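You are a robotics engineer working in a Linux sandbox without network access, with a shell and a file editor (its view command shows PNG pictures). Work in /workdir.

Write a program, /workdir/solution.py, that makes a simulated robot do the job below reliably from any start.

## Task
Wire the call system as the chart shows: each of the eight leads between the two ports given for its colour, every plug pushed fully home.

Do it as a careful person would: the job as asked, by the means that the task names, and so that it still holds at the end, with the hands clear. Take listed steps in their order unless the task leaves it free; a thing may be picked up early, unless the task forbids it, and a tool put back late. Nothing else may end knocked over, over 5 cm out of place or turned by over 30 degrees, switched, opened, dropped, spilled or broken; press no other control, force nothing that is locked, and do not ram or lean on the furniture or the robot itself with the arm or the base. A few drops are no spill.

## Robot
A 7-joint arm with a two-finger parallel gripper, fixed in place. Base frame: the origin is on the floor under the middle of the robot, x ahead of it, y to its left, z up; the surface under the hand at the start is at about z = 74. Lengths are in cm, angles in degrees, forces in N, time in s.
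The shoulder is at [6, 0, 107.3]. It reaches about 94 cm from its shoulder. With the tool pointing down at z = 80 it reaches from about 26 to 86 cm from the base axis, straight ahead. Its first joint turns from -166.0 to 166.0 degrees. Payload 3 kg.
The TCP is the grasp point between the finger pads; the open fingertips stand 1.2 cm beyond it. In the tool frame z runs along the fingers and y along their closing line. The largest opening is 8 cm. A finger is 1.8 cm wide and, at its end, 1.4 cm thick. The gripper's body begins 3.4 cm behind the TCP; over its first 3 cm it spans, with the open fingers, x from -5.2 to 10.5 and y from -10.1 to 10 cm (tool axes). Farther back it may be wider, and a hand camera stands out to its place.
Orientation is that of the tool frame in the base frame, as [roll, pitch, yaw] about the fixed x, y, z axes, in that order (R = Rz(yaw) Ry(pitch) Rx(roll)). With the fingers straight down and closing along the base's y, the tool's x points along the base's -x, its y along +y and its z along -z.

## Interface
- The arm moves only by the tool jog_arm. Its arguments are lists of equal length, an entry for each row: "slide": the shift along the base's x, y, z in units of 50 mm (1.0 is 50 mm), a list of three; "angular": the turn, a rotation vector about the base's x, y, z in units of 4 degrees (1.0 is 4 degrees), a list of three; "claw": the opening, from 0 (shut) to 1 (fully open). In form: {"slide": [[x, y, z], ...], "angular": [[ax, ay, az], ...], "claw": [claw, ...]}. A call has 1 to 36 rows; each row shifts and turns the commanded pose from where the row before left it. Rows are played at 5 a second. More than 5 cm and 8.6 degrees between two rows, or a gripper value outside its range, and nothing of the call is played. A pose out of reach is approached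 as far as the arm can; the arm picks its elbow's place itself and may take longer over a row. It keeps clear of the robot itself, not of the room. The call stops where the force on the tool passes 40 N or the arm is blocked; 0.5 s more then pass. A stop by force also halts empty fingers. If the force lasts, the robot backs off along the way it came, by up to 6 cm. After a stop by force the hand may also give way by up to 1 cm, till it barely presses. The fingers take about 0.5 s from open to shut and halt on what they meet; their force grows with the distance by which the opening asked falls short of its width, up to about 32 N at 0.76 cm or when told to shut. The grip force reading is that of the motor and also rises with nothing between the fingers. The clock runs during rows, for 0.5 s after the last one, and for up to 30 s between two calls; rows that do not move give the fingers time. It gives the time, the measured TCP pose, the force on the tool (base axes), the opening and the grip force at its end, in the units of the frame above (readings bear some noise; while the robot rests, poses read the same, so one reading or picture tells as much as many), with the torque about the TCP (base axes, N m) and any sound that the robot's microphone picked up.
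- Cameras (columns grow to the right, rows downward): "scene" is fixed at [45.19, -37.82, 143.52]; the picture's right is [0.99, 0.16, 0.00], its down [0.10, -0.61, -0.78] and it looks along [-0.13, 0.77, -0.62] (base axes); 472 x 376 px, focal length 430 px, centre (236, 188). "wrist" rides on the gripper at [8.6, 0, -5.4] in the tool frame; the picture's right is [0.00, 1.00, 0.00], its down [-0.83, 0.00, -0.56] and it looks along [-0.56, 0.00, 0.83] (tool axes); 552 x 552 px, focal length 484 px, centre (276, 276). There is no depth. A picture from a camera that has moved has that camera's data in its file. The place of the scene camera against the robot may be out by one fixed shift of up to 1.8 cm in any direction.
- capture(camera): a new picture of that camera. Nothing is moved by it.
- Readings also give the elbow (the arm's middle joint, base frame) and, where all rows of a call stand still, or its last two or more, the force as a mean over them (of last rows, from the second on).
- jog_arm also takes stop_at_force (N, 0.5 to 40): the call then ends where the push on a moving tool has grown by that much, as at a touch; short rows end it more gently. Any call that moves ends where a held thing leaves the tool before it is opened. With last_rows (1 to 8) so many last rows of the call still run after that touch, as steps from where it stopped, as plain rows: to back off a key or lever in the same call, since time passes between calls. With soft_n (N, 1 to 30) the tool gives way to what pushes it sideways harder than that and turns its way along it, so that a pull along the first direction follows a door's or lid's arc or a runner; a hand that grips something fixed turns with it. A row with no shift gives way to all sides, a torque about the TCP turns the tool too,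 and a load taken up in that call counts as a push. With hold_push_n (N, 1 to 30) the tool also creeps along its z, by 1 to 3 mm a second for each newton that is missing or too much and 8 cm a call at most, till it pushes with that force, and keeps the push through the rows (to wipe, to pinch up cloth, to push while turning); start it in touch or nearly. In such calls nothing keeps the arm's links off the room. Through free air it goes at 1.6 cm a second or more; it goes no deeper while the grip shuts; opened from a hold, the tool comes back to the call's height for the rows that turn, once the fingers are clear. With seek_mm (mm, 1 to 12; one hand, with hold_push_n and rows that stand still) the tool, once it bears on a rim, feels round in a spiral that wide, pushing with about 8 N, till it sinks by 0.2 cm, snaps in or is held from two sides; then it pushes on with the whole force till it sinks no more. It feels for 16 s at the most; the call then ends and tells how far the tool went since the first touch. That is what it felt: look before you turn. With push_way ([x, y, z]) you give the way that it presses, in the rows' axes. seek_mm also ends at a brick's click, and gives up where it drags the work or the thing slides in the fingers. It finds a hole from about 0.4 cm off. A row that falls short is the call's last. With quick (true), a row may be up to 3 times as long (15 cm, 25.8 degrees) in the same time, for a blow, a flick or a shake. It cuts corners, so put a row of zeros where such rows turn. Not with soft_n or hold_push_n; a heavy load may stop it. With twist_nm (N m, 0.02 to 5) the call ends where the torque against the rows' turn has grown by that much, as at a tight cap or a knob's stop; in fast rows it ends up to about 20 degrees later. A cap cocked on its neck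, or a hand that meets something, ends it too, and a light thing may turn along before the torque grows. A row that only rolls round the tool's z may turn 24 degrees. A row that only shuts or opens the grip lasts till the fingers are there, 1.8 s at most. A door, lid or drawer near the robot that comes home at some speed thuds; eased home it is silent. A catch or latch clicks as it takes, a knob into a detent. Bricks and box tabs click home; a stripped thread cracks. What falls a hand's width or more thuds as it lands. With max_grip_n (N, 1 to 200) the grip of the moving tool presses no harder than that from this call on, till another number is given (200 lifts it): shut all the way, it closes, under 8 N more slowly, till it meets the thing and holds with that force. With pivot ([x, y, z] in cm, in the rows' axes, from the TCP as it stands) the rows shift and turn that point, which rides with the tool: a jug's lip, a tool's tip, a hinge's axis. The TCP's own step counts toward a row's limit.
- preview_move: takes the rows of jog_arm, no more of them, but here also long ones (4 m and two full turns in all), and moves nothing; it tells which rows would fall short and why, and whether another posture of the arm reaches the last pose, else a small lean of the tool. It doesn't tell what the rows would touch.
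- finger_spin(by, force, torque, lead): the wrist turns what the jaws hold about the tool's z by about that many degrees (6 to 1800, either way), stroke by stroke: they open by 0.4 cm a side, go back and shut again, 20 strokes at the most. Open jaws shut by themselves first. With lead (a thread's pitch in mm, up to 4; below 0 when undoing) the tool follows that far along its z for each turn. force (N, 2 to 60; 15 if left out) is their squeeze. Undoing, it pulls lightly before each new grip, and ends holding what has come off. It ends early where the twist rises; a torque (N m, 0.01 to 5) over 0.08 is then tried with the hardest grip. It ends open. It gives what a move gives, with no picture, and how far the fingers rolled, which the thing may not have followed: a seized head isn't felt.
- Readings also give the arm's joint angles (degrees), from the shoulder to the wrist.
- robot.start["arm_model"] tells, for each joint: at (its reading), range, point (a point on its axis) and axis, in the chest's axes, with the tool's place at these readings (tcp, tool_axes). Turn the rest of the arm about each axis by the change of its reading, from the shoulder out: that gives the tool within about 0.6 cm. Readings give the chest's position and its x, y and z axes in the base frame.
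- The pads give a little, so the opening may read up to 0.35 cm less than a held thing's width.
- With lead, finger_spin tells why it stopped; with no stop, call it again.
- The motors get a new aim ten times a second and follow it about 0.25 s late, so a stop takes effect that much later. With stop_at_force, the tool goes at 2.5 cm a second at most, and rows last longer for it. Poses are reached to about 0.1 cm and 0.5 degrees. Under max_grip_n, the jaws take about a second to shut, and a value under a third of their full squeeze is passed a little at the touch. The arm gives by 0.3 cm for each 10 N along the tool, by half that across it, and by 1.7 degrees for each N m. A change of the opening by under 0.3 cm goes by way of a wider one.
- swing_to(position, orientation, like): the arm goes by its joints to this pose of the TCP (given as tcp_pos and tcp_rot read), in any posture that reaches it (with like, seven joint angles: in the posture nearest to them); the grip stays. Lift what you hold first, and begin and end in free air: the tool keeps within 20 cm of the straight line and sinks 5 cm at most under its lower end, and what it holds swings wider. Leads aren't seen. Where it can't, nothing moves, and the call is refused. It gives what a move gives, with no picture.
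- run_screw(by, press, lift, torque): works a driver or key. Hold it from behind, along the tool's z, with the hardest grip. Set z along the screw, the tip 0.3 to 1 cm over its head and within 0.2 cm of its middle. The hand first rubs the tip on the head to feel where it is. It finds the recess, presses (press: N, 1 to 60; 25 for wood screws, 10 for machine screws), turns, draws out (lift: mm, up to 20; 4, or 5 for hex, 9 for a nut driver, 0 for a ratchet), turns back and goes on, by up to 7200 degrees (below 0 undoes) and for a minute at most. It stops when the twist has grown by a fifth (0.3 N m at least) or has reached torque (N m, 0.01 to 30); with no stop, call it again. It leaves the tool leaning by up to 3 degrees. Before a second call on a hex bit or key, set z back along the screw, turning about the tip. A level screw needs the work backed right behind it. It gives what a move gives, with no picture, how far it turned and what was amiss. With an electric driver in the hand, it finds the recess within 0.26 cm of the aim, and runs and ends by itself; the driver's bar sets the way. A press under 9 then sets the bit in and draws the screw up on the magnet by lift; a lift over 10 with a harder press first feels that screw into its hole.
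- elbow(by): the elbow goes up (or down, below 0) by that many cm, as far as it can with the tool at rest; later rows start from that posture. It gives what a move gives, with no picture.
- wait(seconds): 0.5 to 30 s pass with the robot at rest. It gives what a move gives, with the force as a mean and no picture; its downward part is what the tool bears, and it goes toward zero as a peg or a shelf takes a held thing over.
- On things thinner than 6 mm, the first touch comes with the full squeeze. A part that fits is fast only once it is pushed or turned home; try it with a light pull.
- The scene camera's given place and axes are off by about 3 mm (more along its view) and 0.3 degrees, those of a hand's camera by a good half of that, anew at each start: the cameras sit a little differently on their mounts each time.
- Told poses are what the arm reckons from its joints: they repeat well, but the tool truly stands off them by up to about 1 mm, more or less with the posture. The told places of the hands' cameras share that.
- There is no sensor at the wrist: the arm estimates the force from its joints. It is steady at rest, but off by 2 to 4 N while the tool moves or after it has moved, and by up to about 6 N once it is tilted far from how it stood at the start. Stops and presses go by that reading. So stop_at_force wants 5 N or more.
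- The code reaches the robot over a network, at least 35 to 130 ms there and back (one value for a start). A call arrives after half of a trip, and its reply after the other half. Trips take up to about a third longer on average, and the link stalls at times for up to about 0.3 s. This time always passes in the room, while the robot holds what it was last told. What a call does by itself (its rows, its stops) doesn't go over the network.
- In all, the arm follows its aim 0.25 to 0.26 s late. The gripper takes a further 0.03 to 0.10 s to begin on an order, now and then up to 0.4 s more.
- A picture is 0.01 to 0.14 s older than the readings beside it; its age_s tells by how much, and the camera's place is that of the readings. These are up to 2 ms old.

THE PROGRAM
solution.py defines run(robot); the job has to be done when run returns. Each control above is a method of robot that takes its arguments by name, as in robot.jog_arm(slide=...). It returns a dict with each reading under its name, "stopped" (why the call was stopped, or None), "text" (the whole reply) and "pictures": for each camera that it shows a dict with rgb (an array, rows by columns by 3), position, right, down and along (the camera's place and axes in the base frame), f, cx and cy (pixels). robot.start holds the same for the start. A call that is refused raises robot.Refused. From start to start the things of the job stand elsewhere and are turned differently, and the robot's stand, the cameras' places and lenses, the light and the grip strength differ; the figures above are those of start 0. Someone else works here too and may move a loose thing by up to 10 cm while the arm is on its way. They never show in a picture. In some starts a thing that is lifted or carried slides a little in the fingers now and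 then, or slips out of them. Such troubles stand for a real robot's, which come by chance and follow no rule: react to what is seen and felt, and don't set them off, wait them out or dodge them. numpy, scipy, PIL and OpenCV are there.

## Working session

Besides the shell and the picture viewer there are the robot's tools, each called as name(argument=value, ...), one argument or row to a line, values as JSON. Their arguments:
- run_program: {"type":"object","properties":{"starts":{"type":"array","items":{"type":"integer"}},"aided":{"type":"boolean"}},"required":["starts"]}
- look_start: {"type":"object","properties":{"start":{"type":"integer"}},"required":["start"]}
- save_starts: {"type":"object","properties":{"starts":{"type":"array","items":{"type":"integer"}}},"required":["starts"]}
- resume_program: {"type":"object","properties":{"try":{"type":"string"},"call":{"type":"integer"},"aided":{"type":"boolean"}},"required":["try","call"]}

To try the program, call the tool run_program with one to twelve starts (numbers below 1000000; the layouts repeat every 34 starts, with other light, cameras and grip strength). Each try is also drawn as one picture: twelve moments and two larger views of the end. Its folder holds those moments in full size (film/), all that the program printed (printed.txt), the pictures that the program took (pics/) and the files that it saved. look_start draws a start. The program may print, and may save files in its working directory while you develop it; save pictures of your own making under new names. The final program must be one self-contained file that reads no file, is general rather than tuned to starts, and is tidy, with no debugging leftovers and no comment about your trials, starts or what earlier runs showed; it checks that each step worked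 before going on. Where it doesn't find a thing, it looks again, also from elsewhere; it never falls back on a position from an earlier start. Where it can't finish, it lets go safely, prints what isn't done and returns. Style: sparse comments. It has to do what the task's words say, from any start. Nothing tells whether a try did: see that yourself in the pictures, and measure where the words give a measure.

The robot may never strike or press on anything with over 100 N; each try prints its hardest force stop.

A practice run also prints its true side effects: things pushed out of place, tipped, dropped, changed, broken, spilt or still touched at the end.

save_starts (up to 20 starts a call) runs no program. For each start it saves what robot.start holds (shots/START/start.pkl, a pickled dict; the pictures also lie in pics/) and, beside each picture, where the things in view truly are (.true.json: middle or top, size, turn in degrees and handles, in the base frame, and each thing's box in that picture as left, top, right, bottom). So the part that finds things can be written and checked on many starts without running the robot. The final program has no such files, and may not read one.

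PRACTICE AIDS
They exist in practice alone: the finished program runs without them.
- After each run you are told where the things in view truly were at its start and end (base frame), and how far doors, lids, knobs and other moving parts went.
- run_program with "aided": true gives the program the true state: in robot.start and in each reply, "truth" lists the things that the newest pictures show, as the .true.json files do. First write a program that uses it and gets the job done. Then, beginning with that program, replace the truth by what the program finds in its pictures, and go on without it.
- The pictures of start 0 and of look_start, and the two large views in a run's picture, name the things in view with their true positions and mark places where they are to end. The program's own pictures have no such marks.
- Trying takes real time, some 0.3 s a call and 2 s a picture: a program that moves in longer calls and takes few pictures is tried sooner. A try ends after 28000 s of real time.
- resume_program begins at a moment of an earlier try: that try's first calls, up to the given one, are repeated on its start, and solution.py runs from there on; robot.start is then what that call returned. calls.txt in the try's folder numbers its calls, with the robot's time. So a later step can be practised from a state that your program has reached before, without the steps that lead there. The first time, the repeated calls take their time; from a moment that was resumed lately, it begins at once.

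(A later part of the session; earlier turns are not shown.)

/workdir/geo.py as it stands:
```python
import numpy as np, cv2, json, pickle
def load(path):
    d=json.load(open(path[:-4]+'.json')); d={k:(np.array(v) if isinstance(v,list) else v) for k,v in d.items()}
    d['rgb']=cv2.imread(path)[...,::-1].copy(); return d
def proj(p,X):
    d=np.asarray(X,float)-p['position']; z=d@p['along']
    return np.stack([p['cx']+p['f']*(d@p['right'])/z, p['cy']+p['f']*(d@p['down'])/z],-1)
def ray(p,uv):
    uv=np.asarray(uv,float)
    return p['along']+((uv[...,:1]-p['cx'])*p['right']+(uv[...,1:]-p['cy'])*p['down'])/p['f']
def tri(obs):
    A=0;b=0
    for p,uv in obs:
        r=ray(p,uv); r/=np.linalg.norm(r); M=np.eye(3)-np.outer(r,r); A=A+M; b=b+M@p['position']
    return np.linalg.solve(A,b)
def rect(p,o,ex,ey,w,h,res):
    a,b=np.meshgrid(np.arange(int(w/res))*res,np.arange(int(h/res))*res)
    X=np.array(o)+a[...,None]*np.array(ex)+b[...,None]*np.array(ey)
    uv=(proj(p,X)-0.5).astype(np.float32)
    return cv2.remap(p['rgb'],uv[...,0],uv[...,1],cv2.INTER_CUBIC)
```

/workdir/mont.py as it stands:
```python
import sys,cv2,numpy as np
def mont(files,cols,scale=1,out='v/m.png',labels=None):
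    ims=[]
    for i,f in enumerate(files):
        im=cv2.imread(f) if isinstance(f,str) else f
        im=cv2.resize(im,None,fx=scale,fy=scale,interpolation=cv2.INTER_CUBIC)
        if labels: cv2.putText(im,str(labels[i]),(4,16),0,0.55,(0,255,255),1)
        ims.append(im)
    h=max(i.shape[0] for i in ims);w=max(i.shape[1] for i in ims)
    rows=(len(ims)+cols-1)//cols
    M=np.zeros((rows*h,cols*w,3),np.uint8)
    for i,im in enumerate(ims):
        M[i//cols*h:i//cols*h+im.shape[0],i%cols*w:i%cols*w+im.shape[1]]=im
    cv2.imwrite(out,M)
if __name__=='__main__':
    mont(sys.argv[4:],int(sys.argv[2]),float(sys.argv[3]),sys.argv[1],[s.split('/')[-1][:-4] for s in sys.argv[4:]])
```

```bash
cd /workdir && cat src/p1_rack.py && cat lr.py vg.py && ls runs runs/013_start1 | head -50 && cat runs/013_start1/log.txt
```

```text
# ---------------------------------------------------------------- finding the rack

def find_rack(pictures):
    """Matches the row of dark units, with the leads before it, to a top view. Gives (score, frame)."""
    x, y = np.meshgrid(*[np.arange(-110.0, 111)] * 2, indexing='ij')
    near = (np.hypot(x, y) > 30) & (np.hypot(x, y) < 75)
    layers = []
    for view in map(View, pictures):
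        image = np.log(blur(view.rgb.astype(np.float32), 1.0) + 4)
        low, top = (view.sample(image, np.stack([x, y, 0 * x + TABLE + h], -1), np.nan) for h in (0, 6.5))
        seen = low[near & np.isfinite(low[..., 0])]
        if len(seen) < 50:
            continue
        table = np.median(seen[seen.mean(1) >= np.percentile(seen.mean(1), 70)], 0)
        low, top = low - table, top - table
        layers.append([2 * ramp(-top.mean(-1), 0.35, 0.75) - 1, ramp(top[..., 2] - top[..., 0], 0.2, 0.5),
                       2 * ramp(-low.mean(-1), 0.35, 0.75) - 1,
                       ramp(np.ptp(low, axis=-1), 0.25, 0.5) * (low.max(-1) > -0.9)])
    if not layers:
        return -9, None
    maps = (np.nansum(layers, 0) / np.maximum(np.isfinite(layers).sum(0), 1)).astype(np.float32)
    grid = np.stack(np.meshgrid(*[np.arange(-52.0, 53)] * 2, indexing='ij'), -1)
    best = (-9, None)
    for yaw in np.arange(-180, 180, 1.5):
        axes = turn(yaw)[:2, :2]
        a, u = np.moveaxis(grid @ axes, -1, 0)

        def box(a0, a1, u0, u1):
            return ramp(np.minimum(a - a0, a1 - a), -0.5, 0.5) * ramp(np.minimum(u - u0, u1 - u), -0.5, 0.5)

        def mean(mask):
            return (mask / mask.sum()).astype(np.float32)

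        tops = [box(0, depth, u0, u1) for u0, u1, depth, _ in UNITS]
        fronts = sum(box(0, 3, u0, u1) for u0, u1, _, _ in UNITS)
        kernels = [mean(sum(tops)), mean(tops[3]) - mean(box(0, 10, -45, 45) - tops[3]),
                   mean(fronts) - mean(box(-3, 0, -43, 43)) - 0.5 * mean(box(-22, -3, -43, 43)),
                   3 * mean(box(-20, -5, -42, 32))]
        score = sum(cv2.filter2D(m, -1, k, borderType=cv2.BORDER_CONSTANT) for m, k in zip(maps, kernels))
        score[(x * axes[0, 0] + y * axes[1, 0] < 30) | (np.hypot(x, y) > 90)] = -9
        at = np.unravel_index(score.argmax(), score.shape)
        if score[at] > best[0]:
            best = (score[at], Frame(x[at], y[at], yaw))
    return best


def find_ports(view, reach):
    """Pixels of the ports' outlines, sought within reach of where the view's frame puts them."""
    grey = np.log(view.rgb.astype(np.float32).mean(2) + 8)
    ridges = np.clip(blur(grey, 0.7) - blur(grey, 2.2), -0.15, 0.15)
    step, half = 0.025, 44
    span = round(reach / step)
    u, z = np.meshgrid(*[np.arange(-half - span, half + span + 1) * step] * 2)
    tu, tz = u[span:-span, span:-span], z[span:-span, span:-span]
    scores = {}
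    for name, (kind, y) in PORTS.items():
        col, row = view.project(np.array([0, y, PORT_Z])) / view.rgb.shape[0]
        if not (0.05 < col < 0.95 and 0.05 < row < 0.95) or (row > 0.7 and abs(col - 0.5) > 0.27):
            continue
        w, h = KINDS[kind].outline
        off = np.maximum(abs(tu) - w / 2, abs(tz) - h / 2) if h else np.hypot(tu, tz) - w / 2
        template = np.exp(-0.5 * (off / 0.045) ** 2) - 0.45 * np.exp(-0.5 * (off / 0.1) ** 2)
        patch = view.sample(ridges, np.stack([0 * u, y + u, PORT_Z + z], -1), how=cv2.INTER_CUBIC)
        scores[name] = cv2.matchTemplate(patch, template.astype(np.float32), cv2.TM_CCOEFF_NORMED)
    if len(scores) < 2:
        return {}
    joint = blur(sum(cv2.dilate(s, np.ones((9, 9))) for s in scores.values()), 2)
    window = np.zeros_like(joint)
    window[np.unravel_index(joint.argmax(), joint.shape)] = 1
    window = np.pad(cv2.dilate(window, np.ones((25, 25)))[1:-1, 1:-1], 1)
    found = {}
    for name, s in scores.items():
        r, c = np.unravel_index((s * window).argmax(), s.shape)
        if s[r, c] * window[r, c] > 0.4:
            dz, du = (i - span + 0.5 * (p - q) / min(p - 2 * m + q, -1e-6)
                      for i, (p, m, q) in ((r, s[r - 1:r + 2, c]), (c, s[r, c - 1:c + 2])))
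            found[name] = view.project(np.array([0, PORTS[name][1] + du * step, PORT_Z + dz * step]))
    return found


def find_pads(pictures):
    """Middle column and top row of the two dark finger pads, from pictures with changing background."""
    grey = blur(np.max([p['rgb'].astype(np.float32).mean(2) for p in pictures], 0), 1.0)
    first = int(0.68 * len(grey))
    grey = grey[first:]
    dark = np.percentile(grey, 8)
    count, parts, stats, _ = cv2.connectedComponentsWithStats(
        cv2.morphologyEx((grey < 1.7 * dark).astype(np.uint8), cv2.MORPH_OPEN, np.ones((7, 7))))
    pads = []
    for i in range(1, count):
        _, top, width, height, area = stats[i]
        if top > 8 and 55 < width < 110 and 95 < height < 150 and area > 5000:
            edge = np.flatnonzero(parts[top + 6] == i)[8:-8]
            profile = np.median(grey[top - 7:top + 8, edge], 1)
            row = top - 7.5 + ramp(profile, profile[-1], profile[0]).sum()
            pads.append((np.nonzero(parts[top + 10:top + 95] == i)[1].mean(), first + row))
    return np.array(sorted(pads)) if len(pads) == 2 else None


def calibrate(frame, sightings, pads, gap):
    """Fits the rack's frame and the hand camera's mounting error to ports and pads. Gives the misfit too."""
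    along = np.array(CAMERA_ALONG)
    on_hand = dict(sightings[0][0], position=CAMERA_AT, right=[0, 1, 0], down=np.cross(along, [0, 1, 0]), along=along)
    middles = np.array([[0.5, side * (gap / 2 + 0.45), 0.3] for side in (-1, 1)])
    edges = np.array([[0.77, side * (gap / 2 + 0.6), 1.2] for side in (-1, 1)])

    def unpack(p):
        return Frame(*(frame.origin[:2] + p[:2]), frame.yaw + p[2], TABLE + p[3]), p[4:]

    def port_errors(p):
        return np.concatenate([
            View(picture, *unpack(p)).project(np.array([[0, PORTS[name][1], PORT_Z] for name in found]))
            - list(found.values()) for picture, found in sightings])

    def errors(p):
        parts = [port_errors(p).ravel() / 0.4, p[3:] / [0.06, 0.17, 0.17, 0.25, 0.2, 0.2, 0.2]]
        if pads is not None:
            view = View(on_hand, BASE, p[4:])
            parts += [(view.project(middles)[:, 0] - pads[:, 0]) / 0.6, (view.project(edges)[:, 1] - pads[:, 1]) / 0.6]
        return np.concatenate(parts)

    p = least_squares(errors, np.zeros(10)).x
    p = least_squares(errors, p, loss='soft_l1').x
    return *unpack(p), np.percentile(np.linalg.norm(port_errors(p), axis=1), 75)


import glob,pickle,sys,numpy as np,cv2
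from geo import load
from mont import mont
class Run:
    def __init__(s,d):
        s.d=d if d.startswith('runs') else glob.glob('runs/'+d)[0]
        s.fs=sorted(glob.glob(s.d+'/pics/*wrist.png'),key=lambda f:int(f.split('/')[-1].split('_')[0]))[1:]
        s.ev=pickle.load(open(s.d+'/events.pkl','rb'))
    def pic(s,i): return load(s.fs[i])
    def img(s,i,g=1.4): return (cv2.imread(s.fs[i])*g).clip(0,255).astype(np.uint8)
    def sight(s,i):
        import sol
        o,yaw,m,tb=[e for e in s.ev if e[0]=='rig'][-1][2]
        return sol.Sight(s.pic(i),sol.Frame(o[0],o[1],yaw,o[2]),m,tb)
if __name__=='__main__':
    ims=[];lab=[]
    for a in sys.argv[3:]:
        d,idx=a.split(':'); r=Run(d)
        for i in idx.split(','): ims.append(r.img(int(i))); lab.append(r.d.split('start')[1]+'#'+i)
    mont(ims,int(sys.argv[1]),float(sys.argv[2]),'v/a.png',lab)
import sys; from sol import *; from lr import *
PAL=[(255,255,255),(180,130,255),(200,0,150),(0,200,0),(0,0,255),(255,100,0),(0,140,255),(0,255,255)]
def panel(r,i,reach=6):
    e=[e for e in r.ev if e[0]=='inspect' and e[1]==i][0]; colour,pose,q,seated=e[2]
    S=[r.sight(k) for k in (i-2,i-1,i)]
    for s in S:
        for port,c in seated: s.label=s.without(seat(c,port))
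    plug=Plug(colour,pose); B=clutter(S,plug,reach); k=552/(2*reach)
    top=np.zeros((552,552,3),np.uint8); px=lambda p:(int(276+(p[1]-pose[1])*k),int(276+(p[0]-pose[0])*k))
    for b in B[np.argsort(B[:,2])]: cv2.circle(top,px(b),max(1,int(b[3]*k*0.5)),[int(c*(0.3+0.7*min(b[2]/3,1))) for c in PAL[int(b[4])]],-1)
    im=r.img(i)
    for part in plug.outlines()[:2]:
        cv2.polylines(top,[cv2.convexHull(np.array([px(p) for p in part]))],True,(255,255,0))
        cv2.polylines(im,[cv2.convexHull(S[2].project(part).round().astype(np.int32))],True,(255,255,0))
    for g in [e for e in r.ev if e[0]=='grip' and e[1]==i]:
        cost,pos,axes,gap=g[2]
        for s in (1,-1):
            c=pos+box_corners((-.9,.9),(s*gap/2,s*(gap/2+1.4)),(-1.2,))@axes.T
            cv2.polylines(top,[cv2.convexHull(np.array([px(p) for p in c]))],True,(255,255,255))
            cv2.polylines(im,[cv2.convexHull(S[2].project(c).round().astype(np.int32))],True,(255,255,255))
    return [im,top]
if __name__=='__main__':
    ims=[];lab=[]
    for a in sys.argv[3:]:
        d,idx=a.split(':'); r=Run(d)
        for i in idx.split(','): ims+=panel(r,int(i)); lab+=[r.d.split('start')[1]+'#'+i,'']
    mont(ims,int(sys.argv[1]),float(sys.argv[2]),'v/a.png',lab)
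runs:
002_start1
004_start1
005_start1
006_start1
007_start3
008_start1
011_start1
011_start10
011_start11
011_start13
011_start15
011_start21
011_start22
011_start25
011_start29
011_start8
012_start1
012_start11
012_start15
013_start1

runs/013_start1:
calls.txt
events.pkl
film
film.png
log.txt
pics
printed.txt
solution.py
13 #3 rack 3.27
38 #13 calibrated [59.00 10.64 73.96] 0.02 [-0.10 0.04 0.24 -0.08 -0.10 0.08] 0.39 True [0.01 0.12 -0.03]
44 #14 find yellow 1 (([-22.19 -30.51 0.63 29.36 -1.33 -3.83] 0.87) ([-20.03 -34.32 0.63 29.29 -1.30 0.04] 0.86))
50 #17 inspect yellow [-22.24 -30.50 0.58 29.72 1.41 0.05] 0.85 
50 #17 grip 0.35 rel [-0.05 -0.02 0.97] skew 12.00 gap 2.56 lean 6 balls 4389
58 #17 take True 1.54 [-0.05 -0.06 -0.05]
63 #18 held [0.03 0.00 -0.93 0.00 -6.00 0.00] 1.54
69 #18 insert hub NET 2 True [0.08 0.00 -0.05] (0.63 0.01 0.04) stopped in row 4: it sank and bears again, or is held from two sides; the commanded pose is now the measured one
74 #19 find yellow 1 (([-19.06 -34.02 0.63 -71.74 -1.79 0.91] 0.86))
79 #22 inspect yellow [-19.03 -34.03 0.47 -71.62 -0.97 0.88] 0.87 
79 #22 grip 0.00 rel [-0.45 0.01 0.97] skew 0.00 gap 2.58 lean 6 balls 117
88 #22 take True 1.54 [-0.03 0.01 0.00]
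93 #23 held [0.37 0.00 -1.01 0.00 -6.00 0.00] 1.54
100 #23 insert power NET True [-0.05 0.05 -0.08] (0.63 -0.04 0.06) stopped in row 4: it sank and bears again, or is held from two sides; the commanded pose is now the measured one
104 #24 find orange 1 (([-4.17 -23.88 0.62 -33.98 2.38 0.03] 0.82) ([-6.59 -27.54 0.62 -32.11 2.80 -0.08] 0.82))
110 #27 inspect orange [-6.60 -27.57 0.58 -31.93 1.74 -0.51] 0.80 
110 #27 grip 0.73 rel [-1.14 -0.18 1.16] skew 24.00 gap 3.02 lean 20 balls 2662
117 #27 take True 1.09 [0.05 -0.01 0.08]
121 #28 held [0.57 0.00 -1.52 0.00 -20.00 0.00] 1.09
126 #28 insert power OUT 2 True [0.39 0.02 0.06] (0.72 -0.01 -0.01) stopped in row 4: it sank and bears again, or is held from two sides; the commanded pose is now the measured one
131 #29 find orange 1 (([-3.82 -23.97 0.63 -173.59 -2.88 -0.87] 0.69))
136 #32 inspect orange [-3.59 -23.96 0.59 6.21 1.69 2.69] 0.81 
136 #32 grip 0.16 rel [-1.00 0.05 1.10] skew 0.00 gap 2.11 lean 13 balls 198
143 #32 take True 1.09 [-0.03 -0.04 0.00]
146 #33 held [0.76 0.00 -1.30 0.00 -13.00 0.00] 1.09
152 #33 insert hub POWER True [-0.04 0.05 -0.01] (0.67 0.01 0.01) stopped in row 4: it sank and bears again, or is held from two sides; the commanded pose is now the measured one
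156 #34 find blue 1 (([-11.15 -10.44 0.51 -11.79 2.31 5.99] 0.85) ([-12.08 -14.76 0.51 -12.10 3.54 0.57] 0.86))
162 #37 inspect blue [-11.17 -10.50 0.53 -12.16 0.65 -3.31] 0.83 
162 #37 grip 0.00 rel [-0.45 -0.06 0.97] skew 0.00 gap 2.58 lean 6 balls 4906
168 #37 take True 1.54 [0.01 0.00 0.05]
172 #38 held [0.34 0.00 -1.06 0.00 -6.00 0.00] 1.54
179 #38 insert computer NET True [-0.04 0.00 -0.09] (0.62 0.01 0.06) stopped in row 4: it sank and bears again, or is held from two sides; the commanded pose is now the measured one
183 #39 find blue 1 (([-11.71 -14.85 0.53 -37.59 1.95 8.74] 0.84))
189 #42 inspect blue [-11.72 -14.88 0.52 -37.55 0.42 5.05] 0.84 
189 #42 grip 0.00 rel [-0.45 0.09 0.96] skew 0.00 gap 2.58 lean 6 balls 336
196 #42 take True 1.50 [0.04 0.06 0.22]
200 #43 held [0.34 0.00 -1.23 0.00 -6.00 0.00] 1.54
207 #43 insert hub NET 1 True [0.08 0.04 -0.00] (1.09 0.02 0.17) stopped in row 4: it sank and bears again, or is held from two sides; the commanded pose is now the measured one
211 #44 find red 1 (([-9.99 -0.52 0.59 -3.02 1.50 4.16] 0.85) ([-10.20 -4.91 0.58 -3.58 -0.90 -0.75] 0.93))
217 #47 inspect red [-10.19 -4.91 0.57 -2.80 0.03 4.38] 0.84 (truth ([-10.20 -5.03 0.64] -3.02 90))
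217 #47 grip 0.72 rel [-0.06 0.08 1.01] skew 0.00 gap 1.67 lean 6 balls 1855
224 #47 take True 1.09 [0.03 -0.05 0.11]
229 #48 held [-0.10 0.00 -1.12 0.00 -6.00 0.00] 1.09 true in hand [0.00 -0.11 -1.00] (0.98 92)
235 #48 insert power OUT 1 True [-0.01 0.02 0.05] (0.67 -0.01 0.03) stopped in row 4: it sank and bears again, or is held from two sides; the commanded pose is now the measured one
240 #49 find red 1 (([-7.15 -0.63 0.58 65.14 0.68 6.31] 0.85))
246 #52 inspect red [-7.16 -0.65 0.52 64.62 -0.62 -2.09] 0.87 (truth ([-7.10 -0.83 0.64] 64.98 90))
246 #52 grip 1.25 rel [-0.04 0.03 1.01] skew -36.00 gap 3.68 lean 6 balls 1914
249 #53 find green 1 (([-5.05 7.94 0.55 -16.33 -0.20 8.67] 0.82) ([-6.65 4.01 0.57 -19.77 0.68 5.54] 0.82))
254 #56 inspect green [-5.06 7.91 0.53 -16.49 0.70 -4.15] 0.82 (truth ([-4.80 7.76 0.64] -17.02 90))
254 #56 grip 0.07 rel [-0.45 -0.10 1.01] skew 12.00 gap 2.52 lean 6 balls 1665
261 #56 take True 1.09 [0.01 0.05 -0.05]
265 #57 held [0.34 0.00 -1.01 0.00 -6.00 0.00] 1.09 true in hand [0.77 -0.07 -0.94] (-0.02 92)
274 #57 insert sound LINE True [0.01 0.04 0.09] (0.65 0.00 0.03) stopped in row 4: it sank and bears again, or is held from two sides; the commanded pose is now the measured one
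278 #58 find green 1 (([-4.17 3.36 0.53 -35.09 -0.53 13.31] 0.80))
284 #61 inspect green [-4.25 3.34 0.62 -36.02 1.88 1.24] 0.81 (truth ([-4.00 3.06 0.64] -35.02 90))
284 #61 grip 0.45 rel [-0.98 -0.08 1.10] skew 24.00 gap 3.02 lean 13 balls 1913
291 #61 take True 0.96 [0.07 0.05 0.41]
292 #61   !move [-5.39 4.01 3.17] None (-1.40 1.20 -0.90) stopped in row 3: the held thing left the tool; the commanded pose is now the measured one
292 #62 held [0.52 0.00 -1.66 0.00 -13.00 0.00] 0.00 true in hand [1.56 -0.20 -2.95] (-34.02 90)
292 #62 lost
320 #70 find purple 8 (([-13.04 16.38 1.15 129.85 16.84 0.25] 0.52))
329 #73 not seen close
332 #74 find pink 1 (([-11.34 27.81 0.69 30.06 3.75 6.30] 0.81) ([-8.03 25.48 0.69 29.94 4.66 3.37] 0.80))
338 #77 inspect pink [-11.34 27.78 0.60 30.15 2.38 5.16] 0.79 (truth ([-11.09 27.77 0.64] 29.98 90))
338 #77 grip 0.33 rel [-1.16 0.19 1.15] skew -12.00 gap 2.52 lean 20 balls 7162
345 #77 take True 1.06 [0.00 -0.08 -0.09]
349 #78 held [0.74 0.00 -1.41 0.00 -20.00 0.00] 1.06 true in hand [1.26 -0.09 -1.52] (-1.02 90)
356 #78 insert sender SOUND True [0.15 -0.02 0.01] (0.65 -0.03 -0.02) stopped in row 4: it sank and bears again, or is held from two sides; the commanded pose is now the measured one
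360 #79 find pink 1 (([-5.30 24.95 0.69 14.94 6.10 6.13] 0.81))
366 #82 inspect pink [-5.24 24.91 0.62 14.12 1.83 3.21] 0.80 (truth ([-4.99 24.86 0.64] 13.98 90))
366 #82 grip 0.44 rel [-0.45 0.08 1.01] skew -12.00 gap 2.52 lean 6 balls 183
373 #82 take True 0.00 [0.38 -0.23 0.88]
380 #83 find white 1 (([-4.60 36.81 0.57 -25.73 4.83 12.75] 0.75) ([-6.64 32.84 0.59 -25.99 4.76 5.38] 0.78))
385 #86 inspect white [-6.87 32.88 0.50 -25.00 -2.36 0.31] 0.78 (truth ([-6.99 32.87 0.64] -26.02 90))
385 #86 grip 0.11 rel [-0.45 0.01 0.97] skew 0.00 gap 2.60 lean 6 balls 2728
392 #86 take True 1.54 [-0.07 0.02 -0.01]
398 #87 held [0.42 0.00 -1.01 0.00 -6.00 0.00] 1.54 true in hand [0.30 -0.06 -0.96] (-1.02 90)
404 #87 insert computer USB True [-0.18 0.00 -0.10] (0.69 0.02 0.06) stopped in row 4: it sank and bears again, or is held from two sides; the commanded pose is now the measured one
409 #88 find white 1 (([-7.51 35.36 0.52 26.71 0.46 -15.23] 0.79))
414 #91 inspect white [-7.83 35.32 0.85 -156.05 16.70 116.71] 0.70 (truth ([-7.69 35.27 0.64] 27.98 89))
414 #91 grip none
419 #92 find red 1 (([-6.86 -0.65 0.57 67.52 0.19 6.50] 0.90))
425 #95 inspect red [-6.89 -0.65 0.57 67.32 -0.74 -1.55] 0.87 (truth ([-6.80 -0.83 0.64] 67.98 90))
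425 #95 grip 1.28 rel [-0.15 0.12 1.10] skew -36.00 gap 3.68 lean 13 balls 227
428 #96 find green 1 (([-8.98 7.88 0.55 -57.26 -0.76 -11.07] 0.82))
433 #99 inspect green [-8.95 7.87 0.53 -57.87 -0.18 6.10] 0.82 (truth ([-8.80 7.57 0.64] -58.02 90))
433 #99 grip 0.07 rel [-0.45 0.09 1.01] skew 12.00 gap 2.52 lean 6 balls 351
441 #99 take True 1.09 [-0.02 0.01 0.02]
445 #100 held [0.36 0.00 -1.08 0.00 -6.00 0.00] 1.09 true in hand [0.86 -0.11 -0.99] (-0.02 89)
450 #100 insert computer SOUND False [0.43 -0.01 0.08] (0.70 0.00 0.00) stopped in row 4: it sank and bears again, or is held from two sides; the commanded pose is now the measured one
451 #101 held [0.36 0.00 -1.08 0.00 -6.00 0.00] 1.09 true in hand [0.84 -0.13 -1.00] (0.98 89)
458 #101   !move [-17.14 16.46 22.99] thud (0.50 1.10 -1.30) None
484 #109 find purple 8 ()
490 #110 find pink 1 (([-4.79 22.75 0.69 32.29 5.03 -0.11] 0.81))
496 #113 inspect pink [-4.77 22.71 0.66 30.92 2.63 1.36] 0.78 (truth ([-4.49 22.66 0.64] 29.98 90))
496 #113 grip 2.06 rel [-1.05 0.10 1.33] skew -12.00 gap 3.12 lean 13 balls 264
500 #114 find white 1 (([-19.41 29.73 0.58 82.40 0.41 -6.81] 0.88))
505 #117 inspect white [-19.42 29.82 1.10 84.12 2.14 39.49] 0.81 (truth ([-19.39 29.57 0.94] 80.98 89))
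505 #117 grip 0.00 rel [-0.46 0.64 0.77] skew 0.00 gap 2.60 lean 6 balls 411
514 #117 take True 1.54 [0.02 0.02 0.06]
520 #118 held [0.32 0.00 -1.10 0.00 -6.00 0.00] 1.54 true in hand [0.24 -0.17 -1.45] (0.98 87)
531 #118 insert sound USB True [-0.16 0.02 -0.58] (0.94 -0.04 0.61) stopped in row 4: it sank and bears again, or is held from two sides; the commanded pose is now the measured one
```

View /workdir/start0/pics/000_scene.png

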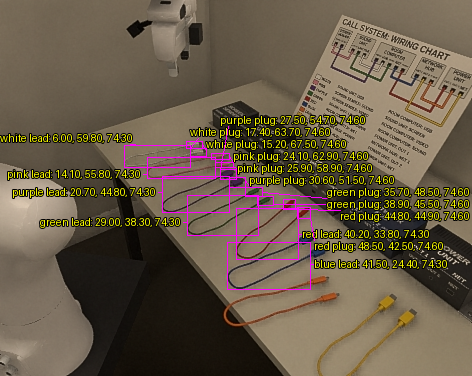

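View /workdir/runs/013_start1/film.png

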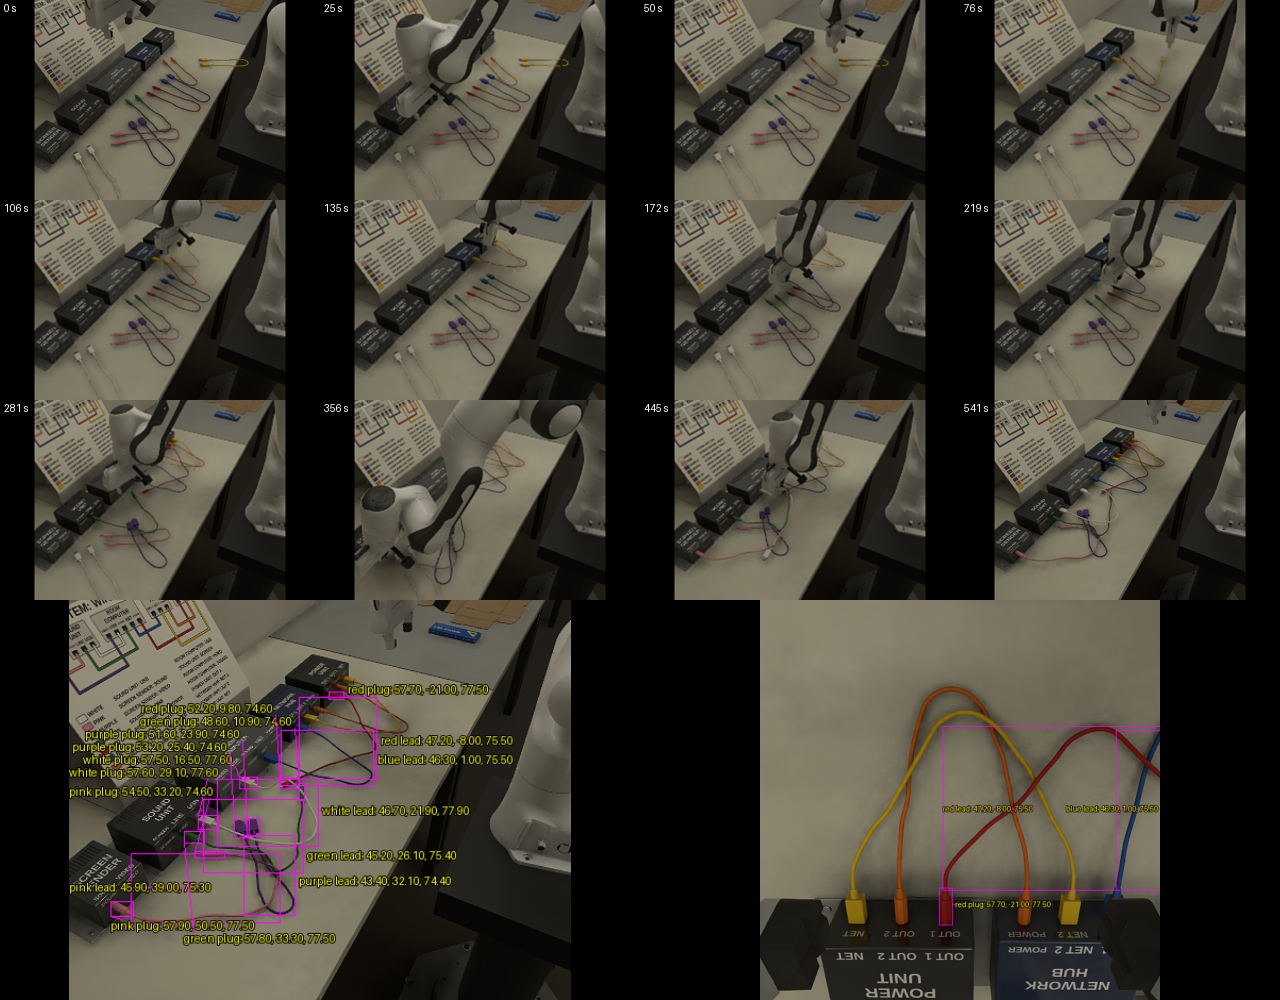

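```bash
cd /workdir && python3 lr.py 4 0.7 013_start1:0,1,2,3,119,120,121,62,63,64,65,100 && cat mont.py geo.py | head -60
```

```text
import sys,cv2,numpy as np
def mont(files,cols,scale=1,out='v/m.png',labels=None):
    ims=[]
    for i,f in enumerate(files):
        im=cv2.imread(f) if isinstance(f,str) else f
        im=cv2.resize(im,None,fx=scale,fy=scale,interpolation=cv2.INTER_CUBIC)
        if labels: cv2.putText(im,str(labels[i]),(4,16),0,0.55,(0,255,255),1)
        ims.append(im)
    h=max(i.shape[0] for i in ims);w=max(i.shape[1] for i in ims)
    rows=(len(ims)+cols-1)//cols
    M=np.zeros((rows*h,cols*w,3),np.uint8)
    for i,im in enumerate(ims):
        M[i//cols*h:i//cols*h+im.shape[0],i%cols*w:i%cols*w+im.shape[1]]=im
    cv2.imwrite(out,M)
if __name__=='__main__':
    mont(sys.argv[4:],int(sys.argv[2]),float(sys.argv[3]),sys.argv[1],[s.split('/')[-1][:-4] for s in sys.argv[4:]])
import numpy as np, cv2, json, pickle
def load(path):
    d=json.load(open(path[:-4]+'.json')); d={k:(np.array(v) if isinstance(v,list) else v) for k,v in d.items()}
    d['rgb']=cv2.imread(path)[...,::-1].copy(); return d
def proj(p,X):
    d=np.asarray(X,float)-p['position']; z=d@p['along']
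    return np.stack([p['cx']+p['f']*(d@p['right'])/z, p['cy']+p['f']*(d@p['down'])/z],-1)
def ray(p,uv):
    uv=np.asarray(uv,float)
    return p['along']+((uv[...,:1]-p['cx'])*p['right']+(uv[...,1:]-p['cy'])*p['down'])/p['f']
def tri(obs):
    A=0;b=0
    for p,uv in obs:
        r=ray(p,uv); r/=np.linalg.norm(r); M=np.eye(3)-np.outer(r,r); A=A+M; b=b+M@p['position']
    return np.linalg.solve(A,b)
def rect(p,o,ex,ey,w,h,res):
    a,b=np.meshgrid(np.arange(int(w/res))*res,np.arange(int(h/res))*res)
    X=np.array(o)+a[...,None]*np.array(ex)+b[...,None]*np.array(ey)
    uv=(proj(p,X)-0.5).astype(np.float32)
    return cv2.remap(p['rgb'],uv[...,0],uv[...,1],cv2.INTER_CUBIC)
```

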